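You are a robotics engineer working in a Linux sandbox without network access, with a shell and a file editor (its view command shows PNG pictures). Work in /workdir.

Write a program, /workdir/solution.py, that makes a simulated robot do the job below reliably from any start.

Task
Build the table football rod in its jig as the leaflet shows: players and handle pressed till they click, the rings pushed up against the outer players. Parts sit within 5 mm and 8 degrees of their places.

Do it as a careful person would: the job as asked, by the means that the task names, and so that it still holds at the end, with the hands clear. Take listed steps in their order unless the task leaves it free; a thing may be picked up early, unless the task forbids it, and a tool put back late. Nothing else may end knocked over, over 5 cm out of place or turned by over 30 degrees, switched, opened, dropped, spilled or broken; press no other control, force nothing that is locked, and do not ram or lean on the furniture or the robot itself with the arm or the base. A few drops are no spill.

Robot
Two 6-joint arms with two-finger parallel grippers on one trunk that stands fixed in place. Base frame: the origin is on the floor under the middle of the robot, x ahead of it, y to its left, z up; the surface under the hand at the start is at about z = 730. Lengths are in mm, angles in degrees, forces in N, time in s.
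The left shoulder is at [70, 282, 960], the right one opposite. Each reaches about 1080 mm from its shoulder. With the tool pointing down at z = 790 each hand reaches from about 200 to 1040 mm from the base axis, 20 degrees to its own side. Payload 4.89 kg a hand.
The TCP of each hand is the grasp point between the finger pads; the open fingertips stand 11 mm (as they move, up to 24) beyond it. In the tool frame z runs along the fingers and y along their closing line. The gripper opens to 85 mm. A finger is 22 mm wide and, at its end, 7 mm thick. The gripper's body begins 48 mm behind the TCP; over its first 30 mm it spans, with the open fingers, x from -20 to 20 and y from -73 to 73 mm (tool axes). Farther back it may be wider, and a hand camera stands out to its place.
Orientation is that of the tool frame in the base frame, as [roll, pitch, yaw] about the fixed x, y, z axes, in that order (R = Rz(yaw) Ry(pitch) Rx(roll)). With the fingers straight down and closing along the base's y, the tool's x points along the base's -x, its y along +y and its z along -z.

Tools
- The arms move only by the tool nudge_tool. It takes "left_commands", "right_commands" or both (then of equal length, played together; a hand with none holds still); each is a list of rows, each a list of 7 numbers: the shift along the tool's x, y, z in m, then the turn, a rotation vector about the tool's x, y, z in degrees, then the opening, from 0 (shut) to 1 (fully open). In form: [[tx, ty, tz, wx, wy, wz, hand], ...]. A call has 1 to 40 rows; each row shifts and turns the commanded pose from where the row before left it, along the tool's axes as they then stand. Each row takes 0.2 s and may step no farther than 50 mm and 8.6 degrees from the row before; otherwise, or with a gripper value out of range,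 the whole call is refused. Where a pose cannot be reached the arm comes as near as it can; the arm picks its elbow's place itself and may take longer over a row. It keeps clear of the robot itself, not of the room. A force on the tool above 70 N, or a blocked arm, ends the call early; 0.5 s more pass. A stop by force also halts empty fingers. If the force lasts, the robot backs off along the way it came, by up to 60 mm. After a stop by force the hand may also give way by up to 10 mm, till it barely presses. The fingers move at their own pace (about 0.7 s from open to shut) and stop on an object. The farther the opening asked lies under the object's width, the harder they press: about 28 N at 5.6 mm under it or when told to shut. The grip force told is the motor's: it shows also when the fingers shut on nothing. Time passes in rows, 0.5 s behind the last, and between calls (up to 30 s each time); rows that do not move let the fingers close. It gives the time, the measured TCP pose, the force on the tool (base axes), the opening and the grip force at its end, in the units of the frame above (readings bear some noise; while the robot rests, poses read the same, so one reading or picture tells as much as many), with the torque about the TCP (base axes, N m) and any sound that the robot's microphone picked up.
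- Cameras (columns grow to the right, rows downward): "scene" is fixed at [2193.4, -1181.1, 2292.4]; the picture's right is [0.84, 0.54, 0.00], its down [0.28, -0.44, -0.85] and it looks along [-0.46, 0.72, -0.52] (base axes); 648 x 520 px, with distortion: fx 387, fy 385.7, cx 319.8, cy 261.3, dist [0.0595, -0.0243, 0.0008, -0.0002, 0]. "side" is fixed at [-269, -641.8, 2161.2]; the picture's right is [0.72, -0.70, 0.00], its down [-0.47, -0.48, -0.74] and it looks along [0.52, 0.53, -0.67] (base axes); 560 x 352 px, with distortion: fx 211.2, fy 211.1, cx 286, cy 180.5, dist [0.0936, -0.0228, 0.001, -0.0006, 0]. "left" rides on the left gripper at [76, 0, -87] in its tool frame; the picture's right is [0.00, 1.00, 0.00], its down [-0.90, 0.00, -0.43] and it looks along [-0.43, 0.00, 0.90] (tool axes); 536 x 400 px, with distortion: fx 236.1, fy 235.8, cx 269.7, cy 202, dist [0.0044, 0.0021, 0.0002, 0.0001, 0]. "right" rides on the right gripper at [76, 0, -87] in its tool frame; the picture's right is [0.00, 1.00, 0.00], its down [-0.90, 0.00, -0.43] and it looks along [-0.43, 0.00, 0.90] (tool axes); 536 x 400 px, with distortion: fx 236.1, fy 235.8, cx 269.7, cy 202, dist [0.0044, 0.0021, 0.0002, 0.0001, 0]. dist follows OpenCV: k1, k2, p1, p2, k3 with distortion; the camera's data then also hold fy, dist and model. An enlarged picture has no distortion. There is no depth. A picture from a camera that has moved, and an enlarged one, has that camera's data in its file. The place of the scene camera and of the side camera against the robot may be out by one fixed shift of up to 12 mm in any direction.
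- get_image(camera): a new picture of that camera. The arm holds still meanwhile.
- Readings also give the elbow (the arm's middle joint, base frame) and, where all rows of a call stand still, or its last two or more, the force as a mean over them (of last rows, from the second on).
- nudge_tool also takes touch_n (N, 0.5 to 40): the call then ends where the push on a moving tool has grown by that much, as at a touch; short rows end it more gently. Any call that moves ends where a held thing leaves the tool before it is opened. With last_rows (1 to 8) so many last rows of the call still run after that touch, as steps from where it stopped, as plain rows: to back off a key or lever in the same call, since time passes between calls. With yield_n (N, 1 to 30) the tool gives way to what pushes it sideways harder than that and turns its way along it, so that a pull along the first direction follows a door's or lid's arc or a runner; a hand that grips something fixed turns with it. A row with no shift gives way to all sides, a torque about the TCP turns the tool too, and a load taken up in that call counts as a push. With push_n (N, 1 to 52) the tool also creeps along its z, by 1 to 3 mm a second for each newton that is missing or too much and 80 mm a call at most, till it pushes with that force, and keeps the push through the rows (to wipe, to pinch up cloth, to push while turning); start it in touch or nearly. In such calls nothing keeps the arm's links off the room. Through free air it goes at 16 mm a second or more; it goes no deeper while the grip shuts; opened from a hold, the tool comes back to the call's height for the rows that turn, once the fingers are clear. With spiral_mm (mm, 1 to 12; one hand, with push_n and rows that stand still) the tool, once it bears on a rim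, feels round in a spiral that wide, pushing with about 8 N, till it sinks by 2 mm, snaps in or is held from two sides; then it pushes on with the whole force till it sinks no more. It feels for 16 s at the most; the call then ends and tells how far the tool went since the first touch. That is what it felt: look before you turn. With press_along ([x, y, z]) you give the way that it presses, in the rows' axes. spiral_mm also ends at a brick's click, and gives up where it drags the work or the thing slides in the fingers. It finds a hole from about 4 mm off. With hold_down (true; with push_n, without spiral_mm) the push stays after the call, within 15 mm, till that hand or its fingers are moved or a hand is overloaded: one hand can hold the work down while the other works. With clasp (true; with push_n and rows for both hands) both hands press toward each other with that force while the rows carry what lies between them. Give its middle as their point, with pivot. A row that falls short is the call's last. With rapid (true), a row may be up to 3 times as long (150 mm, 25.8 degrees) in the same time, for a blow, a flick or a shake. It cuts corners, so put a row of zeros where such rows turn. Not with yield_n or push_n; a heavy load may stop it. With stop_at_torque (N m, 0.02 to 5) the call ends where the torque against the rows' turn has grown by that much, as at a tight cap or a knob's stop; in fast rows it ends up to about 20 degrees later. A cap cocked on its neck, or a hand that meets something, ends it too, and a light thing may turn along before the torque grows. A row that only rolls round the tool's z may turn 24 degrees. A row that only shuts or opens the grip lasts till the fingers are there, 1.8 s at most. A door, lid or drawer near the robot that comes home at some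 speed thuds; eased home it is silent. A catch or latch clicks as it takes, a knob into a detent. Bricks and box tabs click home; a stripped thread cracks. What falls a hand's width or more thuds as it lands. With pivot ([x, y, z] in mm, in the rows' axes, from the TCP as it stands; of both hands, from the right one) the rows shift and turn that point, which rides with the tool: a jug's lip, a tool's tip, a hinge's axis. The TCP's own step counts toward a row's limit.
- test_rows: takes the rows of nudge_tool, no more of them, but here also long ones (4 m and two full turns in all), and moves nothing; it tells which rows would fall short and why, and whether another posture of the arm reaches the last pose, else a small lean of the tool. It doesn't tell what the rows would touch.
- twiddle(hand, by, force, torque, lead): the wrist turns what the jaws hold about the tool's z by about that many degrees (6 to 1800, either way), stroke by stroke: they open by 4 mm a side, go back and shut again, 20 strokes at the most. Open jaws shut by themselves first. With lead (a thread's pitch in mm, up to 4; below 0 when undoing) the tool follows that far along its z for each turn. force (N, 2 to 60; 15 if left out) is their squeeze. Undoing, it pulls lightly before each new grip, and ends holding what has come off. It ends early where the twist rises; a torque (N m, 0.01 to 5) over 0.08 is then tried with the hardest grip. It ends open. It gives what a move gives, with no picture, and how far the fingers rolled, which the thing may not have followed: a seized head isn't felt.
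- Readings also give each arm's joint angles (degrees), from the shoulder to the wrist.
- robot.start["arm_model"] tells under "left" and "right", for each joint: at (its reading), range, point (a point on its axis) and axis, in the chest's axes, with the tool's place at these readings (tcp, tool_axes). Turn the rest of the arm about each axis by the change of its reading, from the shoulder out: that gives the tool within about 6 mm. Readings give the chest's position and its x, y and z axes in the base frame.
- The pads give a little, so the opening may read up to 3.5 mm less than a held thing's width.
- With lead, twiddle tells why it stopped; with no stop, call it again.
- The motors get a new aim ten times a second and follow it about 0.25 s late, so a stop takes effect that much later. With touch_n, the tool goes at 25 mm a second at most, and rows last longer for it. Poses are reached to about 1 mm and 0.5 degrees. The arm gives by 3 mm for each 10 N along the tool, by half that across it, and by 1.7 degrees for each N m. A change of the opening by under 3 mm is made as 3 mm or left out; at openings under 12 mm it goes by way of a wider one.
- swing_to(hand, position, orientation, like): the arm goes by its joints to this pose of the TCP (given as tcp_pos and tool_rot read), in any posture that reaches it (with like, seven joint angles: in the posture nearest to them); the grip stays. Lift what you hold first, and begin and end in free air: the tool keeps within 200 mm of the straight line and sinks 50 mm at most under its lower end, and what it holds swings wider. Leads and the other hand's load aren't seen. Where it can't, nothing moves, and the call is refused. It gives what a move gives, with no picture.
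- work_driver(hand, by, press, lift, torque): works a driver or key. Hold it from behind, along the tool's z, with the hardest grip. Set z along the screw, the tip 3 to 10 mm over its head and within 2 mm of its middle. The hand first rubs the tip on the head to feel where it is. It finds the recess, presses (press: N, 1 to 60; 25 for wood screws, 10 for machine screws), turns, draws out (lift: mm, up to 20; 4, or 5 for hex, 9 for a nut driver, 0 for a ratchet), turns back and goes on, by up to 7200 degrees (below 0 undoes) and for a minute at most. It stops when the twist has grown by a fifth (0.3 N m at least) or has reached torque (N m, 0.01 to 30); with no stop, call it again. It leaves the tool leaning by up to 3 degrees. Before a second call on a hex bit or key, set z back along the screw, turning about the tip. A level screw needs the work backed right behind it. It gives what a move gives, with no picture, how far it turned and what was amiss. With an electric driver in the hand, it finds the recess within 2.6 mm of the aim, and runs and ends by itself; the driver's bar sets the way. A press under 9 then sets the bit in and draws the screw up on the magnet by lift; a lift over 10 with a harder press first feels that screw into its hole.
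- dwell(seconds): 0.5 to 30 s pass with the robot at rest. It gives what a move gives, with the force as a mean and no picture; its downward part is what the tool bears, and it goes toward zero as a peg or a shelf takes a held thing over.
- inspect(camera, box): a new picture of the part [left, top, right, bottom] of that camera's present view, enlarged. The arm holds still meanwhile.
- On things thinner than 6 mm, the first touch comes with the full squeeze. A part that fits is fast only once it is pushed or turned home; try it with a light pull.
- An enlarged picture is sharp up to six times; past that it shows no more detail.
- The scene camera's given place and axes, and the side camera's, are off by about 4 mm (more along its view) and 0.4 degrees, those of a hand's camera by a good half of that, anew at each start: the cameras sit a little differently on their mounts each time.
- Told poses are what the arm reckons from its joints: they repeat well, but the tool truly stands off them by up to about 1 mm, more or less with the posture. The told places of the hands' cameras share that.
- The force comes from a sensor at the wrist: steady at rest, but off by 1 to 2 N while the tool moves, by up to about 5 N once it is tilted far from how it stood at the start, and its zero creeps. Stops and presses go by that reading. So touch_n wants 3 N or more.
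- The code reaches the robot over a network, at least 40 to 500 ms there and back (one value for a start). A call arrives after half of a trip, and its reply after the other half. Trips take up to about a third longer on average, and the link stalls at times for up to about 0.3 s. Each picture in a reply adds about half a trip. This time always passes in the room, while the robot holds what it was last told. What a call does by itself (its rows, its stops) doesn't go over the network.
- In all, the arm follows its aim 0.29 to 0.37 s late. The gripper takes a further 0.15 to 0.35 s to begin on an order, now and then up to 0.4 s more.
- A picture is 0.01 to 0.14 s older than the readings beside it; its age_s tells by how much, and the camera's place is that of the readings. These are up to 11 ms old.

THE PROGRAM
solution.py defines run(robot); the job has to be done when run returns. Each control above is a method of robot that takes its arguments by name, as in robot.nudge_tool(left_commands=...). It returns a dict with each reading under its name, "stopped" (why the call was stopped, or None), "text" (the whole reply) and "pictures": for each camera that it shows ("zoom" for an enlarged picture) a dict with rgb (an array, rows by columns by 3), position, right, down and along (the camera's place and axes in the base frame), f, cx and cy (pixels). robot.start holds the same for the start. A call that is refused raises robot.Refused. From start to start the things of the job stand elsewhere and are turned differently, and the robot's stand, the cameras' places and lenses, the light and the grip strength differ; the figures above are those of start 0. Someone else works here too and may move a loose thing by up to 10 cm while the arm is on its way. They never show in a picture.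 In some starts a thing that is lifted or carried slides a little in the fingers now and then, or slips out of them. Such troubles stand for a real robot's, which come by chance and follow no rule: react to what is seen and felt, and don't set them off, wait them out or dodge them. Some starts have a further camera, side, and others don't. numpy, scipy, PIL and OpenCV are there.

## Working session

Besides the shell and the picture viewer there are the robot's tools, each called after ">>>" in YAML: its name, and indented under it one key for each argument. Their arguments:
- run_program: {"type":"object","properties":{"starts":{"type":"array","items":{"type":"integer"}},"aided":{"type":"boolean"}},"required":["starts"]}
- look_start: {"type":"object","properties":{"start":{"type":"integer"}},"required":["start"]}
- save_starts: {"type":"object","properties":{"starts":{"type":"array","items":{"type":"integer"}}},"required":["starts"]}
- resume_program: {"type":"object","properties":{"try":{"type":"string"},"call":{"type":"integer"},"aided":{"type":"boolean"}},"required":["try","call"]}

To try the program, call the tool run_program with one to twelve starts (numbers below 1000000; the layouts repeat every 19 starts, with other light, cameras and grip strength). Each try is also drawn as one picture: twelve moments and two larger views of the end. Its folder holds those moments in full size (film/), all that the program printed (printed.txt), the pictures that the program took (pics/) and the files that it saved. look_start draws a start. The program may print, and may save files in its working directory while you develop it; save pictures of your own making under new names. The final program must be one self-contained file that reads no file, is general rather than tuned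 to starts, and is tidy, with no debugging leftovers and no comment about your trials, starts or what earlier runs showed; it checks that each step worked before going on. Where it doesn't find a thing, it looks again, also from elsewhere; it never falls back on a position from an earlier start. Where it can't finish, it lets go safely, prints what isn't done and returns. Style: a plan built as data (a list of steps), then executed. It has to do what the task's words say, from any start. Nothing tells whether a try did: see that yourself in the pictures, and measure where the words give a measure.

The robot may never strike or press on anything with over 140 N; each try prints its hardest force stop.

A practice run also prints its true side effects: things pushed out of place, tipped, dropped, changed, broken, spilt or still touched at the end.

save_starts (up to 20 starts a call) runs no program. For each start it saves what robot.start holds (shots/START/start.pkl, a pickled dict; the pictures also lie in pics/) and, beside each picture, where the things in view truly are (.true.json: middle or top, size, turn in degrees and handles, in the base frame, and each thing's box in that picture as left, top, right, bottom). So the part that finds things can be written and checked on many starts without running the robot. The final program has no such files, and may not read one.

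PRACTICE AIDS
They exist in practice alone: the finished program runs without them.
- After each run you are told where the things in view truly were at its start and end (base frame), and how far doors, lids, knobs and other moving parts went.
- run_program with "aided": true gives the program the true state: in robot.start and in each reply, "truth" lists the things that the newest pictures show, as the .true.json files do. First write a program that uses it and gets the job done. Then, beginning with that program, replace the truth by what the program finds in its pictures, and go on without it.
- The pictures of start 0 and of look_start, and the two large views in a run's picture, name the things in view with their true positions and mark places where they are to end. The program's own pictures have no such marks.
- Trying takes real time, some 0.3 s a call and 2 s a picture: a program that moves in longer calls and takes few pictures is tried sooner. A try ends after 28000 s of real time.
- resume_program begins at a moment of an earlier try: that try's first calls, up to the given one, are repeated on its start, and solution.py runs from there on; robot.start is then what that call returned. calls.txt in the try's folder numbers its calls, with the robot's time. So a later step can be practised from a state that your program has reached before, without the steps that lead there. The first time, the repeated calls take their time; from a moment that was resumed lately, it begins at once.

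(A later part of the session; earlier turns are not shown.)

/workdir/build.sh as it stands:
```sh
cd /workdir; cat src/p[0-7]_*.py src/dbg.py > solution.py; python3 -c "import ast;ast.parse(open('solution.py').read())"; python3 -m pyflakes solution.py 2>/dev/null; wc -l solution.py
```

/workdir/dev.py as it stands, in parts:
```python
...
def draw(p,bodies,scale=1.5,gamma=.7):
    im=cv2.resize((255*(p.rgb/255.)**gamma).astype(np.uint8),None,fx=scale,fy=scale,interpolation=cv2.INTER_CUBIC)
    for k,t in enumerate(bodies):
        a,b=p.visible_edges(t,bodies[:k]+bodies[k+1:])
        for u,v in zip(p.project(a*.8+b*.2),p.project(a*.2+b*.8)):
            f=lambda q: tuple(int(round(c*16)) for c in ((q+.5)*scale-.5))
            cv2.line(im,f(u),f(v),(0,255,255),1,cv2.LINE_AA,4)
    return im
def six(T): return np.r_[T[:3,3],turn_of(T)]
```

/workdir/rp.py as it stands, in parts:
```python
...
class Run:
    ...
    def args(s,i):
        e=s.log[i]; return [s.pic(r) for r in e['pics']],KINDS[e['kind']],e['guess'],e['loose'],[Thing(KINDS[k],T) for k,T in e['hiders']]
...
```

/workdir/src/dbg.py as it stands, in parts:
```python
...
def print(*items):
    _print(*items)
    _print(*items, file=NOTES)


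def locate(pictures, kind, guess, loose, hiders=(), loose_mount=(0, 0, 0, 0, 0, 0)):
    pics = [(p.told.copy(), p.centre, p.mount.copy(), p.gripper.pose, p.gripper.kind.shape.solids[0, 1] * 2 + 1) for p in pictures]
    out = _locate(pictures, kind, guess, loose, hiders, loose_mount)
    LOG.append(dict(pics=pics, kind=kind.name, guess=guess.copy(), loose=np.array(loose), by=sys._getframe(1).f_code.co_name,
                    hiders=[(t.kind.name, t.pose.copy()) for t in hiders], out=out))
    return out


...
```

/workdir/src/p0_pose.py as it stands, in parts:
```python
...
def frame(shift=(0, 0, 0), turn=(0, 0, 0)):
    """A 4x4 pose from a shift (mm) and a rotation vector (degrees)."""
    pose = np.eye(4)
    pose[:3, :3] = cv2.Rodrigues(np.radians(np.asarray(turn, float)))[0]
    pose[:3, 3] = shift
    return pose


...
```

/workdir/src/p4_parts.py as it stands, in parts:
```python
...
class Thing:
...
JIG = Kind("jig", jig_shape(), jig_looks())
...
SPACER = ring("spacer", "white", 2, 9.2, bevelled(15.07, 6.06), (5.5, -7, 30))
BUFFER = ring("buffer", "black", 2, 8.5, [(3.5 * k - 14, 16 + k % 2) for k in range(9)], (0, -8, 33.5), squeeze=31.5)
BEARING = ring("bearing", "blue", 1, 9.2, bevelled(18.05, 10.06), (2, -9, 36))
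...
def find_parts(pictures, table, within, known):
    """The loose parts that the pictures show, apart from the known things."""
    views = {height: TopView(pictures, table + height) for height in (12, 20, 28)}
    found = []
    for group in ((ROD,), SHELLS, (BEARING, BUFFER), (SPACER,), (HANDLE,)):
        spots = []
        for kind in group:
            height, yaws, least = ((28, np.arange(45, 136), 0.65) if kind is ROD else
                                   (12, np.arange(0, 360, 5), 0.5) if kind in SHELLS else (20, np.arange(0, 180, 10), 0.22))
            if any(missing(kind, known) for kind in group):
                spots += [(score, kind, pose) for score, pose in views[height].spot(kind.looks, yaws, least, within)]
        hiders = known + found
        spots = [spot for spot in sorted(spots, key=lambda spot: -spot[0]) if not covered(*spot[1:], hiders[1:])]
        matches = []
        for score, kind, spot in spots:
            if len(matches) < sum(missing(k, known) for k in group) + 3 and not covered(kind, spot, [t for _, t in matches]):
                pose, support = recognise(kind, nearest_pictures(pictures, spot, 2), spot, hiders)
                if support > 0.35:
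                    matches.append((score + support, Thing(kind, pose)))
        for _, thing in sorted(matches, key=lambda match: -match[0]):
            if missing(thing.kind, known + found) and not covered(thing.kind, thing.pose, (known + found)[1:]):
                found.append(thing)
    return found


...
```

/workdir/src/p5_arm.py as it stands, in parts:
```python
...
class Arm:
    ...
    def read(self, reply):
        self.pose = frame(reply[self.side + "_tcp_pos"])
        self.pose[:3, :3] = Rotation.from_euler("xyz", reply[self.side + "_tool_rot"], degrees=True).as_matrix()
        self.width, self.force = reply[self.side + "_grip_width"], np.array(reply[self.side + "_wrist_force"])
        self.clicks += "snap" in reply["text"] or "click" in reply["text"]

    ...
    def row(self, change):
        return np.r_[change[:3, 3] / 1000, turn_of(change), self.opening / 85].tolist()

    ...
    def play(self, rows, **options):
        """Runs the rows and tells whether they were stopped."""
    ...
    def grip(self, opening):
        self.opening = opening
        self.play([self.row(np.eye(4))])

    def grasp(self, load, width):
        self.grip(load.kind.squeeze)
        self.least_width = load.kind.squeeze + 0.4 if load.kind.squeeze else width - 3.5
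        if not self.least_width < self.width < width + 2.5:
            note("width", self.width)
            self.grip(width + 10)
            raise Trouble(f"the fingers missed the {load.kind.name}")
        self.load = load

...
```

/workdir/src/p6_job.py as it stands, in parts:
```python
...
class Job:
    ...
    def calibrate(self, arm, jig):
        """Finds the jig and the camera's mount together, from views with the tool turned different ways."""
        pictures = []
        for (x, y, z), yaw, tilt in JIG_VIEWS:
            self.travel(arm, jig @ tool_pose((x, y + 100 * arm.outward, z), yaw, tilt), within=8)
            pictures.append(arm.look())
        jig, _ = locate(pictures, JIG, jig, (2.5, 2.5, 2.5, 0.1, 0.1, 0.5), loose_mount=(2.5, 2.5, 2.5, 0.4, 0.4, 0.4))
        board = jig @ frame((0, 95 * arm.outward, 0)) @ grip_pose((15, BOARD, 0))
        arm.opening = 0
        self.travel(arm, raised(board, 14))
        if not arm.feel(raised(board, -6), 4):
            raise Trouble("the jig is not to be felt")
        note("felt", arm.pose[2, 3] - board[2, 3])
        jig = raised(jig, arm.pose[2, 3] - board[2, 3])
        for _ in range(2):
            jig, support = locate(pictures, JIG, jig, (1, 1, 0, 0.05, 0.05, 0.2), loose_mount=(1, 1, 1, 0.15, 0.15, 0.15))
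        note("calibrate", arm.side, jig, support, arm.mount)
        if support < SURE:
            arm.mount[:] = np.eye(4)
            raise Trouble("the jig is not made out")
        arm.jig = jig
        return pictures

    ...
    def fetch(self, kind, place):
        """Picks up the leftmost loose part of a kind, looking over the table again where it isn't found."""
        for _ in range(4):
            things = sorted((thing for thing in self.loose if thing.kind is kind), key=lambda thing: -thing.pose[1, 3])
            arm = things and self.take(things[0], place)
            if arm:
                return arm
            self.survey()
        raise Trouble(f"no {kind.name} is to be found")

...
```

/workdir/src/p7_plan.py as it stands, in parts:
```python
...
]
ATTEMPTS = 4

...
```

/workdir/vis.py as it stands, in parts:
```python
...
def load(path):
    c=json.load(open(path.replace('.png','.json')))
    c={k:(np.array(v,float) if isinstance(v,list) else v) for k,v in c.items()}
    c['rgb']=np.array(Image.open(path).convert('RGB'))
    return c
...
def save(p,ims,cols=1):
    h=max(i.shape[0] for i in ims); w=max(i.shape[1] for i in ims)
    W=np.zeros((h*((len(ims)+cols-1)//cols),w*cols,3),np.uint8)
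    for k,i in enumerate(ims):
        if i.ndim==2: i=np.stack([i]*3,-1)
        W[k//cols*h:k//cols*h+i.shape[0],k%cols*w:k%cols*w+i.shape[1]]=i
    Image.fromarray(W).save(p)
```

```bash
cd /workdir; python3 - <<'EOF'
import re
s=open('src/p5_arm.py').read()
s=s.replace('''        self.opening = opening
        self.play([self.row(np.eye(4))])
''','''        """Sets the fingers, anew where a stop has halted them."""
        self.opening = opening
        for _ in range(3):
            if not self.play([self.row(np.eye(4))]):
                return
''')
s=s.replace('''        self.grip(load.kind.squeeze)
        self.least_width = load.kind.squeeze + 0.4 if load.kind.squeeze else width - 3.5
''','''        self.grip(load.kind.squeeze)
        if load.kind.squeeze:
            self.play([self.row(np.eye(4))] * 2)
        self.least_width = load.kind.squeeze + 0.6 if load.kind.squeeze else width - 3.5
''')
open('src/p5_arm.py','w').write(s)
s=open('src/p4_parts.py').read()
s=s.replace('squeeze=31.5','squeeze=29.5')
open('src/p4_parts.py','w').write(s)
s=open('src/p6_job.py').read()
s=s.replace('for _ in range(4):\n            things','for _ in range(2):\n            things')
open('src/p6_job.py','w').write(s)
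s=open('src/p7_plan.py').read()
s=s.replace('ATTEMPTS = 4','ATTEMPTS = 3')
open('src/p7_plan.py','w').write(s)
EOF
bash build.sh
```

```text
1305 solution.py
```

>>> run_program:
  starts: [8,9,10,11,12,13]
  aided: true

```text
start 8: the program ran to its end; ended at 786 s after 468 calls; force stops 0; side effects: none; picture: runs/026_start8/film.png
truly, at the start (base frame, mm): player back shell middle [483.0, 183.0, 739.0], turned -98.0 degrees; player back shell middle [397.0, -210.0, 739.0], turned 136.0 degrees; player back shell middle [537.0, -585.0, 739.0], turned -70.0 degrees; football rod middle [731.0, -130.0, 758.0], turned 0.0 degrees; spacer middle [671.0, 24.0, 749.0], turned 0.0 degrees; buffer middle [672.0, -124.0, 751.0], turned 91.0 degrees; spacer middle [672.0, 99.0, 749.0], turned 0.0 degrees; buffer middle [672.0, -189.0, 751.0], turned -90.0 degrees; bearing middle [672.0, -45.0, 753.0], turned 180.0 degrees; player front shell middle [572.0, 289.0, 737.0], turned 39.0 degrees; player front shell middle [426.0, 62.0, 737.0], turned -1.0 degrees; player front shell middle [495.0, -439.0, 737.0], turned 130.0 degrees; rod handle middle [672.0, -305.0, 750.0], turned -2.0 degrees; leaflet middle [909.0, -130.0, 863.0], turned -82.0 degrees
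truly, at the end (base frame, mm): player back shell middle [556.0, 99.0, 770.0], turned -90.0 degrees; player back shell middle [556.0, -89.0, 770.0], turned -90.0 degrees; player back shell middle [557.0, -280.0, 770.0], turned -90.0 degrees; football rod middle [576.0, -124.0, 775.0], turned 180.0 degrees; spacer middle [576.0, -303.0, 774.0], turned 0.0 degrees; buffer middle [576.0, 142.0, 774.0], turned 3.0 degrees; spacer middle [575.0, 122.0, 774.0], turned 1.0 degrees; buffer middle [576.0, -323.0, 774.0], turned 180.0 degrees; bearing middle [576.0, -347.0, 774.0], turned 180.0 degrees; player front shell middle [556.0, 99.0, 782.0], turned -90.0 degrees; player front shell middle [556.0, -89.0, 782.0], turned -90.0 degrees; player front shell middle [557.0, -280.0, 782.0], turned -90.0 degrees; rod handle middle [576.0, -424.0, 774.0], turned 1.0 degrees
The rod is built.

start 9: the program ran to its end; ended at 768 s after 404 calls; force stops 0; side effects: none; picture: runs/026_start9/film.png
truly, at the start (base frame, mm): player back shell middle [500.0, 288.0, 739.0], turned 82.0 degrees; player back shell middle [331.0, -233.0, 739.0], turned 35.0 degrees; player back shell middle [356.0, -410.0, 739.0], turned 11.0 degrees; football rod middle [631.0, -30.0, 758.0], turned 0.0 degrees; spacer middle [572.0, 124.0, 749.0], turned 0.0 degrees; buffer middle [572.0, -24.0, 751.0], turned 91.0 degrees; spacer middle [572.0, 199.0, 749.0], turned 0.0 degrees; buffer middle [572.0, -89.0, 751.0], turned -90.0 degrees; bearing middle [572.0, 55.0, 753.0], turned 180.0 degrees; player front shell middle [408.0, 400.0, 737.0], turned 55.0 degrees; player front shell middle [329.0, 200.0, 737.0], turned 157.0 degrees; player front shell middle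 [473.0, -349.0, 737.0], turned 67.0 degrees; rod handle middle [572.0, -205.0, 750.0], turned -2.0 degrees; leaflet middle [808.0, -73.0, 863.0], turned -92.0 degrees
truly, at the end (base frame, mm): player back shell middle [455.0, 199.0, 770.0], turned -90.0 degrees; player back shell middle [456.0, 11.0, 770.0], turned -90.0 degrees; player back shell middle [457.0, -180.0, 770.0], turned -90.0 degrees; football rod middle [475.0, -23.0, 775.0], turned -180.0 degrees; spacer middle [476.0, -203.0, 774.0], turned -180.0 degrees; buffer middle [474.0, 242.0, 774.0], turned 175.0 degrees; spacer middle [474.0, 222.0, 774.0], turned 1.0 degrees; buffer middle [476.0, -223.0, 774.0], turned -180.0 degrees; bearing middle [476.0, -247.0, 774.0], turned -180.0 degrees; player front shell middle [455.0, 199.0, 782.0], turned -90.0 degrees; player front shell middle [456.0, 11.0, 782.0], turned -90.0 degrees; player front shell middle [457.0, -180.0, 782.0], turned -90.0 degrees; rod handle middle [476.0, -323.0, 774.0], turned 0.0 degrees; wash nozzle middle [370.0, -840.0, 746.0], turned -90.0 degrees; wash nozzle middle [430.0, -840.0, 746.0], turned -90.0 degrees; wash nozzle middle [490.0, -840.0, 746.0], turned -90.0 degrees
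The rod is built.

start 10: the program ran to its end; ended at 599 s after 394 calls; force stops 0; side effects: none; picture: runs/026_start10/film.png
truly, at the start (base frame, mm): player back shell middle [697.0, 239.0, 739.0], turned 169.0 degrees; player back shell middle [612.0, -439.0, 739.0], turned -32.0 degrees; player back shell middle [482.0, -343.0, 739.0], turned 155.0 degrees; football rod middle [781.0, -130.0, 758.0], turned 0.0 degrees; spacer middle [721.0, 24.0, 749.0], turned 0.0 degrees; buffer middle [722.0, -124.0, 751.0], turned 91.0 degrees; spacer middle [721.0, 99.0, 749.0], turned 0.0 degrees; buffer middle [722.0, -189.0, 751.0], turned -90.0 degrees; bearing middle [722.0, -45.0, 753.0], turned -180.0 degrees; player front shell middle [527.0, 222.0, 737.0], turned 119.0 degrees; player front shell middle [484.0, -101.0, 737.0], turned -12.0 degrees; player front shell middle [560.0, -638.0, 737.0], turned 80.0 degrees; rod handle middle [722.0, -305.0, 750.0], turned -2.0 degrees; leaflet middle [959.0, -43.0, 863.0], turned -90.0 degrees
truly, at the end (base frame, mm): player back shell middle [606.0, 99.0, 770.0], turned -90.0 degrees; player back shell middle [607.0, -279.0, 770.0], turned -90.0 degrees; player back shell middle [606.0, -89.0, 770.0], turned -90.0 degrees; football rod middle [625.0, -123.0, 775.0], turned -180.0 degrees; spacer middle [626.0, -303.0, 774.0], turned -180.0 degrees; buffer middle [624.0, 142.0, 774.0], turned 1.0 degrees; spacer middle [624.0, 122.0, 774.0], turned 173.0 degrees; buffer middle [626.0, -323.0, 774.0], turned -180.0 degrees; bearing middle [626.0, -347.0, 774.0], turned -180.0 degrees; player front shell middle [606.0, 99.0, 782.0], turned -90.0 degrees; player front shell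 middle [606.0, -89.0, 782.0], turned -90.0 degrees; player front shell middle [607.0, -279.0, 782.0], turned -90.0 degrees; rod handle middle [627.0, -423.0, 774.0], turned 1.0 degrees
The rod is built.

start 11: the program ran to its end; ended at 164 s after 82 calls; force stops 0; side effects: none; picture: runs/026_start11/film.png
truly, at the start (base frame, mm): player back shell middle [457.0, 410.0, 739.0], turned -100.0 degrees; player back shell middle [366.0, -103.0, 739.0], turned -17.0 degrees; player back shell middle [456.0, -476.0, 739.0], turned 46.0 degrees; football rod middle [681.0, -30.0, 758.0], turned 0.0 degrees; spacer middle [622.0, 124.0, 749.0], turned 0.0 degrees; buffer middle [622.0, -24.0, 751.0], turned 91.0 degrees; spacer middle [622.0, 199.0, 749.0], turned 0.0 degrees; buffer middle [622.0, -89.0, 751.0], turned -90.0 degrees; bearing middle [622.0, 55.0, 753.0], turned 180.0 degrees; player front shell middle [368.0, 227.0, 737.0], turned -161.0 degrees; player front shell middle [356.0, 52.0, 737.0], turned -8.0 degrees; player front shell middle [453.0, -323.0, 737.0], turned -121.0 degrees; rod handle middle [622.0, -205.0, 750.0], turned -2.0 degrees; leaflet middle [826.0, -106.0, 863.0], turned -93.0 degrees
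truly, at the end (base frame, mm): player back shell middle [457.0, 410.0, 739.0], turned -100.0 degrees; player back shell middle [366.0, -103.0, 739.0], turned -17.0 degrees; player back shell middle [456.0, -476.0, 739.0], turned 46.0 degrees; football rod middle [681.0, -30.0, 758.0], turned 0.0 degrees; spacer middle [622.0, 124.0, 749.0], turned 0.0 degrees; buffer middle [622.0, -24.0, 751.0], turned 91.0 degrees; spacer middle [622.0, 199.0, 749.0], turned 0.0 degrees; buffer middle [622.0, -89.0, 751.0], turned -90.0 degrees; bearing middle [622.0, 55.0, 753.0], turned 180.0 degrees; player front shell middle [368.0, 227.0, 737.0], turned -161.0 degrees; player front shell middle [356.0, 52.0, 737.0], turned -8.0 degrees; player front shell middle [453.0, -323.0, 737.0], turned -121.0 degrees; rod handle middle [622.0, -205.0, 750.0], turned -2.0 degrees; wash nozzle middle [420.0, -840.0, 746.0], turned -90.0 degrees; wash nozzle middle [480.0, -840.0, 746.0], turned -90.0 degrees; wash nozzle middle [540.0, -840.0, 746.0], turned -90.0 degrees
Trouble in 'find the jig and the parts': the jig is not made out
Trouble in 'find the jig and the parts': the jig is not made out
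Trouble in 'find the jig and the parts': the jig is not made out
Not done: find the jig and the parts; lay the left back shell; lay the middle back shell; lay the right back shell; make room for the rod; lay the rod; lay the left front shell; press the left front shell; lay the middle front shell; press the middle front shell; lay the right front shell; press the right front shell; thread the left spacer; thread the left buffer; thread the right spacer; thread the right buffer; thread the bearing; put the handle on; press the handle home; push the right rings up; push the left rings up

start 12: the program ran to its end; ended at 445 s after 217 calls; force stops 0; side effects: none; picture: runs/026_start12/film.png
truly, at the start (base frame, mm): player back shell middle [468.0, 264.0, 739.0], turned -123.0 degrees; player back shell middle [434.0, -75.0, 739.0], turned -169.0 degrees; player back shell middle [538.0, -362.0, 739.0], turned 45.0 degrees; football rod middle [731.0, -80.0, 758.0], turned 0.0 degrees; spacer middle [672.0, 74.0, 749.0], turned 0.0 degrees; buffer middle [672.0, -74.0, 751.0], turned 91.0 degrees; spacer middle [672.0, 149.0, 749.0], turned 0.0 degrees; buffer middle [672.0, -139.0, 751.0], turned -90.0 degrees; bearing middle [672.0, 5.0, 753.0], turned 180.0 degrees; player front shell middle [660.0, 278.0, 737.0], turned 84.0 degrees; player front shell middle [422.0, 67.0, 737.0], turned -125.0 degrees; player front shell middle [514.0, -508.0, 737.0], turned -110.0 degrees; rod handle middle [672.0, -255.0, 750.0], turned -2.0 degrees; leaflet middle [896.0, -113.0, 863.0], turned -84.0 degrees
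truly, at the end (base frame, mm): player back shell middle [556.0, 149.0, 770.0], turned -90.0 degrees; player back shell middle [395.0, -129.0, 739.0], turned 54.0 degrees; player back shell middle [556.0, -40.0, 770.0], turned -90.0 degrees; football rod middle [731.0, -80.0, 758.0], turned 0.0 degrees; spacer middle [672.0, 74.0, 749.0], turned 0.0 degrees; buffer middle [672.0, -74.0, 751.0], turned 91.0 degrees; spacer middle [672.0, 149.0, 749.0], turned 0.0 degrees; buffer middle [672.0, -139.0, 751.0], turned -90.0 degrees; bearing middle [672.0, 5.0, 753.0], turned 180.0 degrees; player front shell middle [660.0, 278.0, 737.0], turned 84.0 degrees; player front shell middle [422.0, 67.0, 737.0], turned -125.0 degrees; player front shell middle [514.0, -508.0, 737.0], turned -110.0 degrees; rod handle middle [672.0, -255.0, 750.0], turned -2.0 degrees; wash nozzle middle [470.0, -890.0, 746.0], turned -90.0 degrees
Trouble in 'lay the middle back shell': the back shell slipped out of the fingers
Trouble in 'lay the right back shell': no back shell is to be found
Trouble in 'lay the right back shell': no back shell is to be found
Trouble in 'lay the right back shell': no back shell is to be found
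Not done: lay the right back shell; make room for the rod; lay the rod; lay the left front shell; press the left front shell; lay the middle front shell; press the middle front shell; lay the right front shell; press the right front shell; thread the left spacer; thread the left buffer; thread the right spacer; thread the right buffer; thread the bearing; put the handle on; press the handle home; push the right rings up; push the left rings up

start 13: the program ran to its end; ended at 737 s after 461 calls; force stops 0; side effects: none; picture: runs/026_start13/film.png
truly, at the start (base frame, mm): player back shell middle [380.0, 190.0, 739.0], turned -150.0 degrees; player back shell middle [384.0, -168.0, 739.0], turned 9.0 degrees; player back shell middle [562.0, -483.0, 739.0], turned 4.0 degrees; football rod middle [681.0, -80.0, 758.0], turned 0.0 degrees; spacer middle [622.0, 74.0, 749.0], turned 0.0 degrees; buffer middle [622.0, -74.0, 751.0], turned 91.0 degrees; spacer middle [622.0, 149.0, 749.0], turned 0.0 degrees; buffer middle [622.0, -139.0, 751.0], turned -90.0 degrees; bearing middle [622.0, 5.0, 753.0], turned 180.0 degrees; player front shell middle [543.0, 311.0, 737.0], turned 44.0 degrees; player front shell middle [379.0, 7.0, 737.0], turned 23.0 degrees; player front shell middle [479.0, -355.0, 737.0], turned 63.0 degrees; rod handle middle [622.0, -255.0, 750.0], turned -2.0 degrees; leaflet middle [857.0, -44.0, 863.0], turned -82.0 degrees
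truly, at the end (base frame, mm): player back shell middle [506.0, 149.0, 770.0], turned -90.0 degrees; player back shell middle [506.0, -39.0, 770.0], turned -90.0 degrees; player back shell middle [507.0, -230.0, 770.0], turned -90.0 degrees; football rod middle [525.0, -73.0, 775.0], turned -180.0 degrees; spacer middle [526.0, -253.0, 774.0], turned 0.0 degrees; buffer middle [525.0, 192.0, 774.0], turned 178.0 degrees; spacer middle [525.0, 172.0, 774.0], turned 178.0 degrees; buffer middle [526.0, -273.0, 774.0], turned 2.0 degrees; bearing middle [525.0, -297.0, 774.0], turned -180.0 degrees; player front shell middle [506.0, 149.0, 782.0], turned -90.0 degrees; player front shell middle [506.0, -39.0, 782.0], turned -90.0 degrees; player front shell middle [507.0, -230.0, 782.0], turned -90.0 degrees; rod handle middle [526.0, -373.0, 774.0], turned 2.0 degrees; wash nozzle middle [420.0, -890.0, 746.0], turned -90.0 degrees; wash nozzle middle [480.0, -890.0, 746.0], turned -90.0 degrees
The rod is built.
```

```bash
cd /workdir; head -30 runs/026_start11/notes.txt; for s in 8 9 10 12 13; do echo == $s; grep -n "CALL\|width\|Trouble\|^survey" runs/026_start$s/notes.txt | grep -v snap; done; grep -n -A12 "slipped" runs/026_start12/notes.txt | head -60
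```

```text
AT call 0 cpu 0.65
STEP find the jig and the parts
      TRUE nail bag [1155.0, -165.0, 1175.0] 172.00 0 [1050.0, 1300.0]
      TRUE tip box [1155.0, -45.0, 1133.0] -168.00 0 [1050.0, 1217.0]
felt 0.12
calibrate left (505.0 3.6 729.6 | -0.0 0.1 -0.2) 0.44 (0.7 0.7 -0.5 | -0.3 0.1 0.2)
Trouble in 'find the jig and the parts': the jig is not made out
STEP find the jig and the parts
felt 0.30
calibrate left (505.2 3.7 729.8 | 0.0 0.1 -0.0) 0.45 (0.4 0.8 -1.0 | -0.3 0.2 0.1)
Trouble in 'find the jig and the parts': the jig is not made out
STEP find the jig and the parts
felt -0.10
calibrate left (505.2 4.0 729.7 | -0.0 0.1 0.1) 0.42 (0.8 0.8 -1.0 | -0.2 0.2 0.0)
Trouble in 'find the jig and the parts': the jig is not made out
Not done: find the jig and the parts; lay the left back shell; lay the middle back shell; lay the right back shell; make room for the rod; lay the rod; lay the left front shell; press the left front shell; lay the middle front shell; press the middle front shell; lay the right front shell; press the right front shell; thread the left spacer; thread the left buffer; thread the right spacer; thread the right buffer; thread the bearing; put the handle on; press the handle home; push the right rings up; push the left rings up
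== 8
7:survey 
== 9
11:survey 
== 10
7:survey 
== 12
7:survey 
41:      CALL 68 147.00 stopped in row 10 (left hand): the held thing left the tool; the commanded pose is now the measured  
42:Trouble in 'lay the middle back shell': the back shell slipped out of the fingers
58:survey 
74:survey 
88:Trouble in 'lay the right back shell': no back shell is to be found
91:survey 
106:survey 
120:Trouble in 'lay the right back shell': no back shell is to be found
123:survey 
139:survey 
153:Trouble in 'lay the right back shell': no back shell is to be found
== 13
9:survey 
42:Trouble in 'lay the middle back shell': the back shell slipped out of the fingers
43-STEP lay the middle back shell
44-      TRUE player back shell [395.0, -129.0, 739.0] 54.00 166 [726.0, 752.0]
45-look back shell (0.9 -0.6 0.0 | 0.0 0.0 0.1) 0.96
46-look back shell (-0.5 -0.1 -0.0 | 0.0 0.0 -0.2) 0.91
47-grasp right (549.4 -372.8 756.6 | -166.0 69.4 -0.2) 28.10 at (538.8 -362.0 729.5 | 0.0 0.0 134.4)
48-      TRUE player back shell [557.0, -41.0, 794.0] -90.00 0 [785.0, 803.0]
49-load back shell (0.1 -0.3 0.0 | 0.0 -0.1 -0.0) 0.79 wide (0.2 -0.3 -0.1 | 0.0 -0.1 -0.0) 0.79
50-target (-0.1 0.1 -0.3 | 0.0 -0.0 -0.0) 0.56
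51-  near (-0.4 0.3 0.5 | 0.1 -0.0 0.2)
52-  near (-0.5 0.3 -0.2 | 0.1 -0.0 0.2)
53-seat (-0.4 0.1 0.0 | 0.1 -0.0 0.2) [0.5 -0.6 0.1]
54-      TRUE player back shell [556.0, -40.0, 770.0] -90.00 0 [761.0, 779.0]
```

View /workdir/runs/026_start11/film.png

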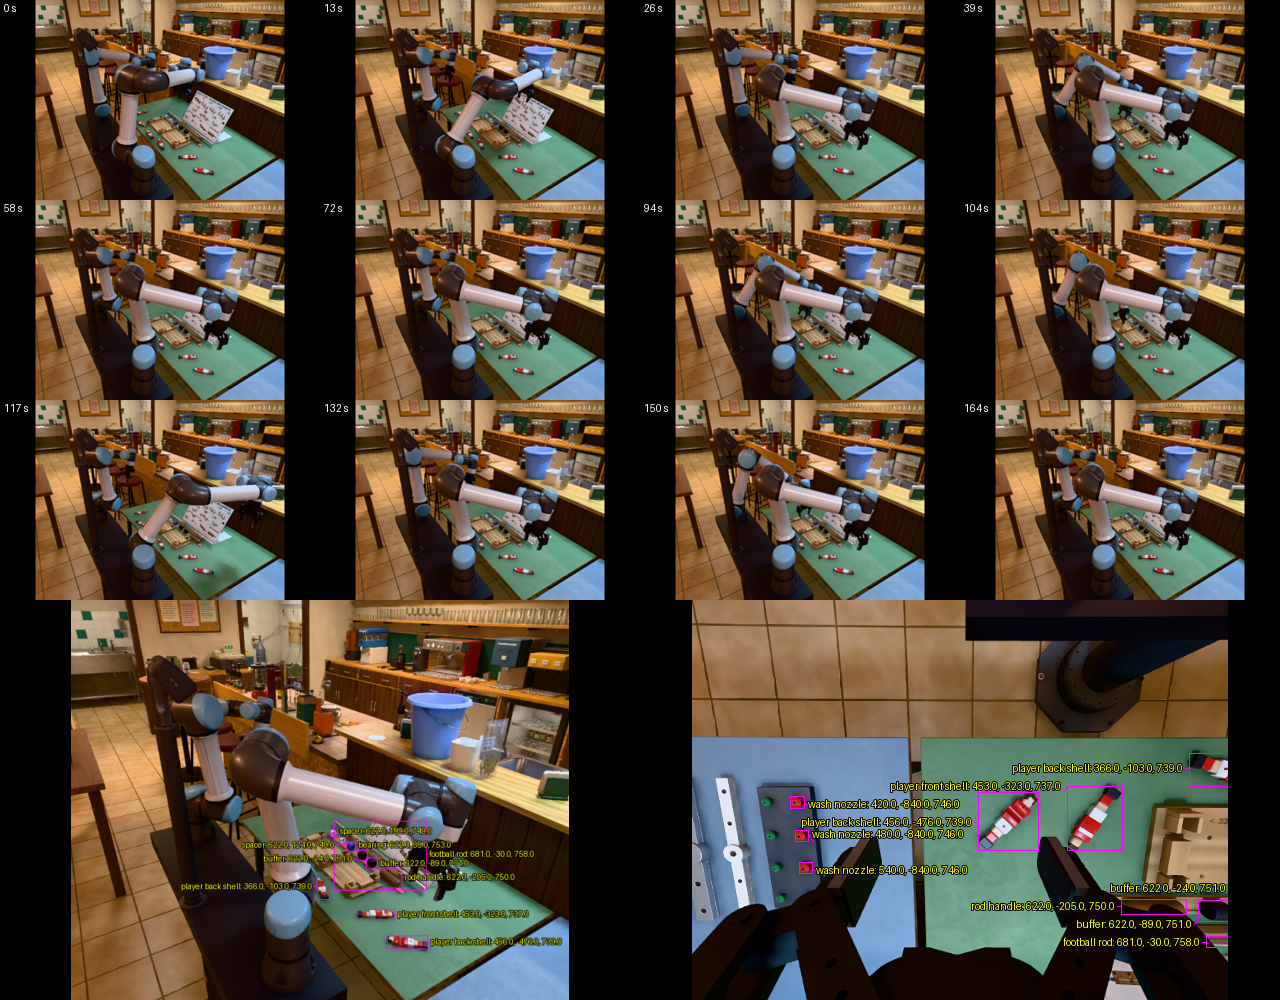

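```bash
cd /workdir; python3 - <<'EOF'
from rp import *
R=Run('026_start11')
for i,e in enumerate(R.log): print(i,e['by'],e['kind'],len(e['pics']),six(e['guess']),six(e['out'][0]),round(e['out'][1],2))
i=[i for i,e in enumerate(R.log) if e['by']=='calibrate'][0]
pics,kind,guess,loose,hid=R.args(i+2)
ims=[draw(p,[Thing(JIG,R.log[i+2]['out'][0])],1.2) for p in pics]
pics,kind,guess,loose,hid=R.args(0)
ims+=[draw(p,[Thing(JIG,R.log[0]['out'][0])],1.2) for p in pics[2:]]
vis.save('v/a.png',ims,2)
EOF
grep -h calibrate runs/02[0-6]*/notes.txt
```

```text
0 find_jig jig 4 [505.   4. 730.   0.   0.   0.] [505.47   2.41 730.     0.     0.    -0.31] 0.35
1 calibrate jig 4 [505.47   2.41 730.     0.     0.    -0.31] [504.95   3.62 729.5   -0.01   0.05  -0.17] 0.44
2 calibrate jig 4 [504.95   3.62 729.62  -0.01   0.05  -0.17] [504.96   3.64 729.62  -0.01   0.06  -0.16] 0.43
3 calibrate jig 4 [504.96   3.64 729.62  -0.01   0.06  -0.16] [504.98   3.59 729.62  -0.01   0.06  -0.16] 0.44
4 find_jig jig 4 [505.   4. 730.   0.   0.   0.] [506.65   3.66 730.     0.     0.     0.09] 0.34
5 calibrate jig 4 [506.65   3.66 730.     0.     0.     0.09] [505.16   3.74 729.46   0.03   0.04  -0.01] 0.45
6 calibrate jig 4 [505.16   3.74 729.76   0.03   0.04  -0.01] [505.18   3.74 729.76   0.02   0.05  -0.01] 0.45
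7 calibrate jig 4 [505.18   3.74 729.76   0.02   0.05  -0.01] [505.18   3.74 729.76   0.03   0.06  -0.02] 0.45
8 find_jig jig 4 [505.   4. 730.   0.   0.   0.] [505.11   2.11 730.     0.     0.    -0.22] 0.34
9 calibrate jig 4 [505.11   2.11 730.     0.     0.    -0.22] [505.22   4.02 729.83  -0.01   0.05   0.05] 0.42
10 calibrate jig 4 [505.22   4.02 729.72  -0.01   0.05   0.05] [505.23   3.98 729.72  -0.01   0.06   0.06] 0.42
11 calibrate jig 4 [505.23   3.98 729.72  -0.01   0.06   0.06] [505.23   4.05 729.72  -0.01   0.07   0.06] 0.42
calibrate left (606.4 -40.6 730.0 | 0.0 0.1 0.1) 0.70 (-1.1 -0.7 0.5 | -0.1 0.1 -0.1)
calibrate right (606.0 -41.3 730.3 | 0.0 0.1 -0.2) 0.71 (-1.1 -2.6 -3.2 | -0.2 -0.2 0.0)
calibrate left (604.2 -90.7 729.8 | -0.0 0.0 -0.2) 0.76 (-0.9 -1.6 -5.1 | -0.1 -0.0 -0.1)
calibrate right (606.5 -90.4 730.0 | -0.0 -0.0 -0.3) 0.73 (0.3 -0.4 -6.0 | -0.4 -0.1 0.3)
calibrate left (454.9 8.5 730.4 | -0.0 -0.0 -0.1) 0.80 (-1.0 0.7 5.0 | -0.1 0.2 0.1)
calibrate right (455.5 9.9 729.8 | 0.1 0.0 -0.1) 0.75 (1.9 0.6 -0.3 | -0.4 0.1 -0.0)
calibrate left (605.4 -90.0 730.5 | -0.1 0.0 0.1) 0.78 (0.5 -1.9 0.3 | -0.0 0.2 0.1)
calibrate right (605.4 -90.1 729.5 | -0.0 0.0 -0.0) 0.81 (-0.1 1.9 0.8 | 0.0 0.1 -0.0)
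calibrate left (505.0 3.6 729.6 | -0.0 0.1 -0.2) 0.44 (0.7 0.7 -0.5 | -0.3 0.1 0.2)
calibrate left (505.2 3.7 729.8 | 0.0 0.1 -0.0) 0.45 (0.4 0.8 -1.0 | -0.3 0.2 0.1)
calibrate left (505.2 4.0 729.7 | -0.0 0.1 0.1) 0.42 (0.8 0.8 -1.0 | -0.2 0.2 0.0)
calibrate left (555.0 -39.1 729.5 | 0.1 0.1 0.1) 0.69 (-0.8 -2.0 -1.3 | -0.0 -0.2 -0.3)
calibrate right (555.4 -40.2 729.5 | -0.0 0.1 -0.1) 0.73 (-1.3 -4.2 2.8 | -0.1 0.1 0.1)
calibrate left (504.9 -39.7 730.2 | -0.0 0.1 -0.1) 0.81 (-1.3 -1.5 3.0 | 0.0 -0.3 0.3)
calibrate right (505.7 -40.4 729.8 | 0.0 0.1 -0.2) 0.74 (1.4 0.0 -0.8 | -0.4 -0.1 0.1)
calibrate left (554.3 -89.9 730.0 | -0.0 0.1 0.0) 0.76 (1.9 2.6 -1.5 | 0.1 0.1 -0.4)
calibrate right (555.2 -90.1 728.9 | 0.0 0.1 -0.2) 0.74 (0.6 0.9 -0.7 | -0.2 -0.0 0.3)
calibrate left (454.9 9.1 729.3 | 0.1 0.1 -0.2) 0.84 (-1.4 2.7 -0.9 | -0.4 0.1 0.1)
calibrate right (455.1 10.7 730.6 | 0.2 0.1 0.0) 0.79 (2.0 -0.9 -0.5 | -0.1 0.1 -0.1)
```

View /workdir/v/a.png

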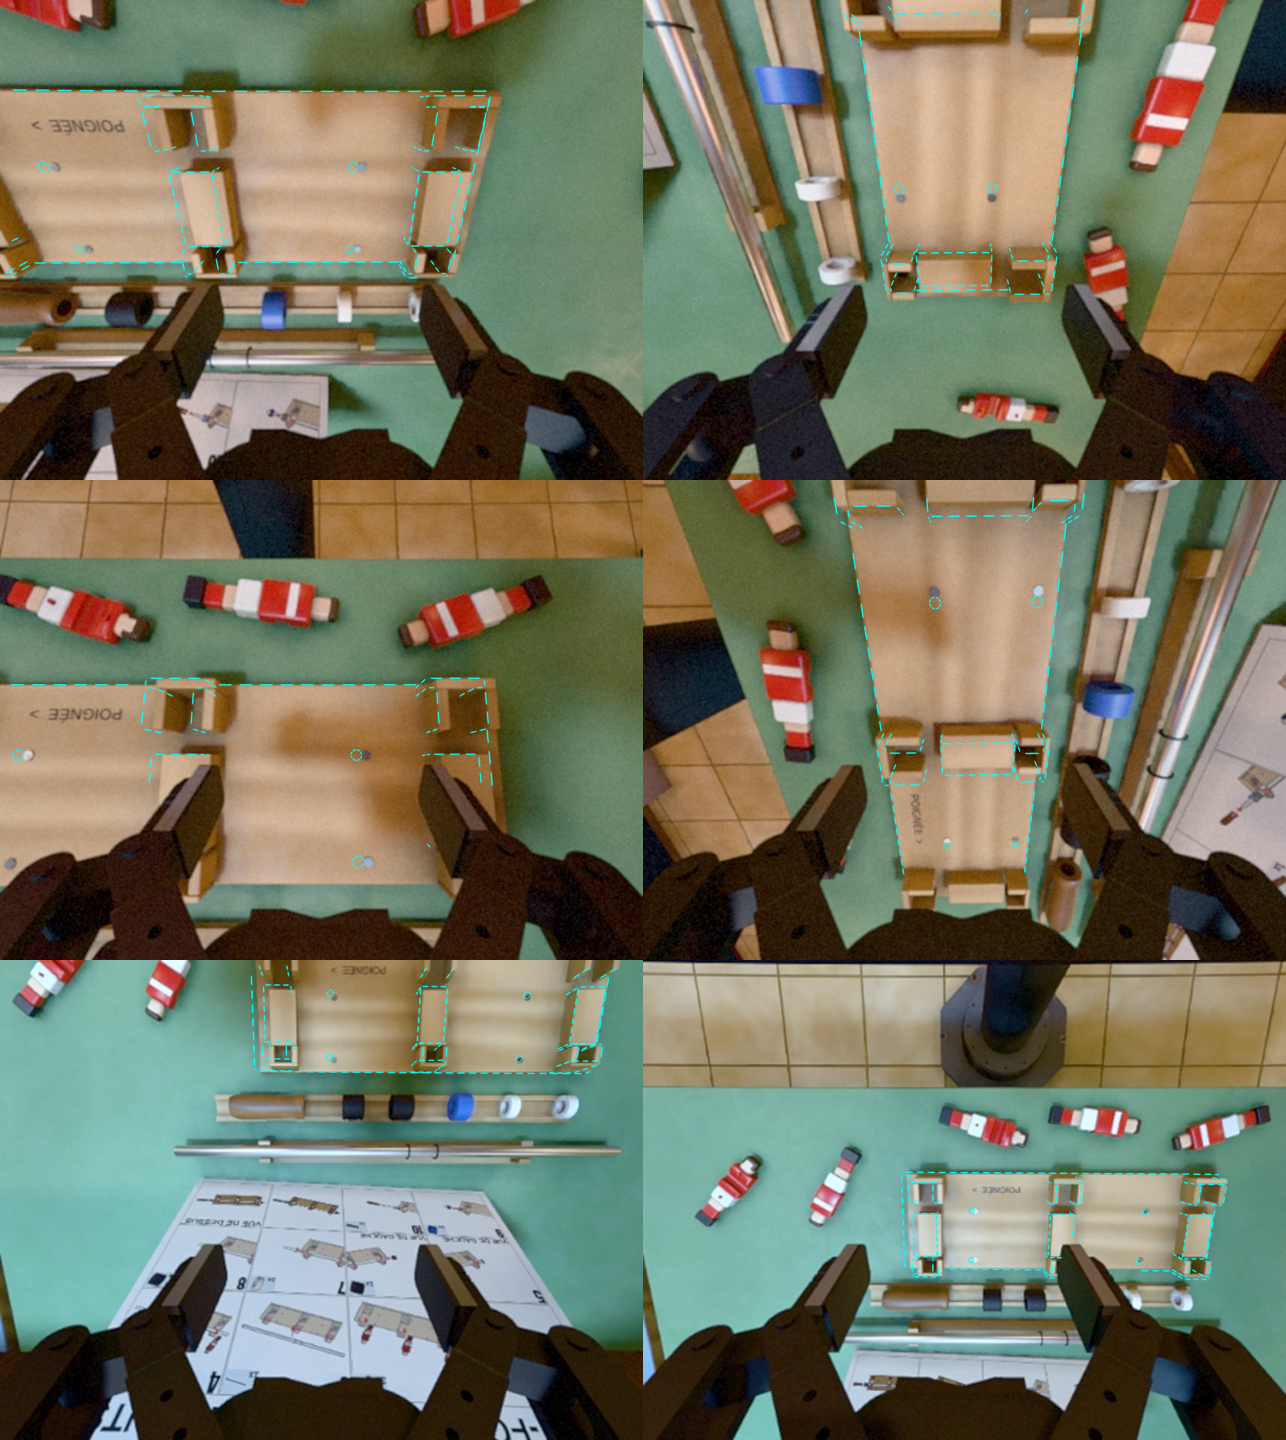

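```bash
cd /workdir; python3 - <<'EOF'
from rp import *
import time
for run in ('026_start11','026_start12','026_start8'):
  R=Run(run)
  for i in [i for i,e in enumerate(R.log) if e['by']=='calibrate'][::3][:2]:
    pics,kind,guess,loose,hid=R.args(i)
    for dx,dy in ((0,0),(0,7),(0,-7),(7,0),(-7,0)):
        m=np.eye(4)
        for p in pics: p.mount=m
        t=time.time()
        pose,s=locate(pics,JIG,guess@frame((dx,dy,0)),(2.5,2.5,2.5,.1,.1,.5),loose_mount=(2.5,2.5,2.5,.4,.4,.4))
        print(run,dx,dy,six(pose),six(m),round(s,2),round(time.time()-t,1))
EOF
```

```text
026_start11 0 0 [504.95   3.62 729.5   -0.01   0.05  -0.17] [ 0.73  0.8  -0.43 -0.22  0.12  0.2 ] 0.44 0.8
026_start11 0 7 [504.99  11.21 729.35   0.03   0.04  -0.11] [ 1.18  0.76 -0.65 -0.21  0.03  0.1 ] 0.77 0.5
026_start11 0 -7 [505.12  -3.88 729.34   0.04   0.    -0.05] [ 0.86  0.97 -0.26 -0.16  0.12  0.09] 0.34 0.5
026_start11 7 0 [508.84   7.46 729.52   0.03  -0.06  -0.02] [-2.32  3.47  0.32 -0.41  0.    0.01] 0.55 0.4
026_start11 -7 0 [500.7    7.62 729.02  -0.     0.08  -0.55] [-1.73 -2.07 -1.64 -0.07 -0.24  0.45] 0.57 0.5
026_start11 0 0 [505.16   3.74 729.46   0.03   0.04  -0.01] [ 0.51  0.92 -0.73 -0.2   0.22  0.08] 0.45 0.5
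026_start11 0 7 [505.25  11.26 729.57   0.06   0.06   0.08] [ 0.86  0.86 -1.   -0.2   0.17 -0.05] 0.75 0.5
026_start11 0 -7 [505.02  -3.39 729.4    0.03  -0.02  -0.08] [ 0.65  1.08 -0.59 -0.15  0.18  0.12] 0.35 0.4
026_start11 7 0 [508.96   7.42 729.79   0.06  -0.05   0.08] [-2.33  3.67  0.09 -0.36  0.05 -0.07] 0.54 0.4
026_start11 -7 0 [503.14   9.23 729.29   0.01   0.06   0.07] [-0.83 -1.03 -1.33 -0.16  0.08 -0.08] 0.58 0.5
026_start12 0 0 [554.98 -39.11 729.59   0.04   0.09   0.06] [-0.89 -2.01 -1.34 -0.02 -0.17 -0.28] 0.7 0.6
026_start12 0 7 [558.7  -35.41 729.74   0.02  -0.01   0.16] [ 3.12  0.63 -0.36 -0.2  -0.23 -0.36] 0.54 0.5
026_start12 0 -7 [558.92 -42.89 729.75  -0.03   0.02   0.36] [ 1.57  0.62 -0.01 -0.16  0.12 -0.45] 0.44 0.5
026_start12 7 0 [559.16 -35.38 729.7    0.01   0.02   0.4 ] [ 2.95  0.79 -0.18 -0.17 -0.14 -0.58] 0.53 0.5
026_start12 -7 0 [554.88 -39.13 729.59   0.03   0.1    0.01] [-0.76 -2.08 -1.34 -0.03 -0.22 -0.25] 0.7 0.5
026_start12 0 0 [555.37 -40.14 728.91  -0.03   0.13  -0.1 ] [-1.16 -3.86  3.35  0.02  0.07  0.1 ] 0.74 0.7
026_start12 0 7 [555.29 -32.72 729.22   0.06   0.17  -0.05] [-1.34 -3.74  3.33  0.05  0.14  0.01] 0.45 0.5
026_start12 0 -7 [555.39 -40.16 728.91  -0.02   0.14  -0.11] [-1.15 -3.86  3.35  0.02  0.07  0.1 ] 0.73 0.5
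026_start12 7 0 [555.41 -40.16 728.89  -0.03   0.13  -0.12] [-1.17 -3.89  3.36  0.02  0.06  0.11] 0.73 0.5
026_start12 -7 0 [555.37 -40.16 728.89  -0.03   0.13  -0.1 ] [-1.17 -3.94  3.35  0.01  0.07  0.1 ] 0.74 0.5
026_start8 0 0 [554.24 -89.95 729.34   0.03   0.08   0.04] [ 1.61  2.63 -0.99  0.15  0.11 -0.34] 0.76 0.5
026_start8 0 7 [554.28 -89.93 729.32   0.03   0.07   0.05] [ 1.63  2.67 -0.98  0.17  0.11 -0.36] 0.76 0.5
026_start8 0 -7 [554.1  -97.43 729.44  -0.     0.07  -0.06] [ 1.27  2.34 -0.88  0.09  0.16 -0.21] 0.43 0.4
026_start8 7 0 [554.27 -89.94 729.33   0.03   0.08   0.05] [ 1.68  2.69 -0.98  0.17  0.1  -0.36] 0.77 0.5
026_start8 -7 0 [554.07 -90.   729.35   0.03   0.06  -0.06] [ 1.88  2.51 -1.06  0.13  0.02 -0.27] 0.77 0.5
026_start8 0 0 [555.14 -90.06 728.04   0.01   0.12  -0.2 ] [ 0.65  1.12  0.12 -0.1  -0.03  0.25] 0.76 0.6
026_start8 0 7 [555.13 -90.04 728.04  -0.     0.12  -0.19] [ 0.64  1.16  0.13 -0.09 -0.03  0.23] 0.77 0.5
026_start8 0 -7 [555.15 -90.07 728.05  -0.01   0.11  -0.21] [ 0.65  1.1   0.1  -0.11 -0.04  0.25] 0.76 0.5
026_start8 7 0 [555.16 -90.06 728.04  -0.     0.11  -0.21] [ 0.68  1.08  0.13 -0.11 -0.04  0.25] 0.76 0.5
026_start8 -7 0 [555.11 -90.06 728.01  -0.01   0.12  -0.18] [ 0.68  1.09  0.13 -0.11 -0.04  0.22] 0.76 0.5
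```

```bash
cd /workdir; python3 - <<'EOF'
s=open('src/p6_job.py').read()
s=s.replace('''        jig, _ = locate(pictures, JIG, jig, (2.5, 2.5, 2.5, 0.1, 0.1, 0.5), loose_mount=(2.5, 2.5, 2.5, 0.4, 0.4, 0.4))
''','''        matches = []
        for shift in product((0, -5, 5), (0, -6, 6), (0,)):
            arm.mount[:] = np.eye(4)
            match = locate(pictures, JIG, jig @ frame(shift), (2.5, 2.5, 2.5, 0.1, 0.1, 0.5), (), (2.5, 2.5, 2.5, 0.4, 0.4, 0.4))
            matches.append((*match, arm.mount.copy()))
        jig, _, arm.mount[:] = max(matches, key=lambda match: match[1])
''')
open('src/p6_job.py','w').write(s)
s=open('src/p7_plan.py').read()
s=s.replace('ATTEMPTS = 3','ATTEMPTS = 2')
open('src/p7_plan.py','w').write(s)
EOF
bash build.sh
```

```text
1310 solution.py
```

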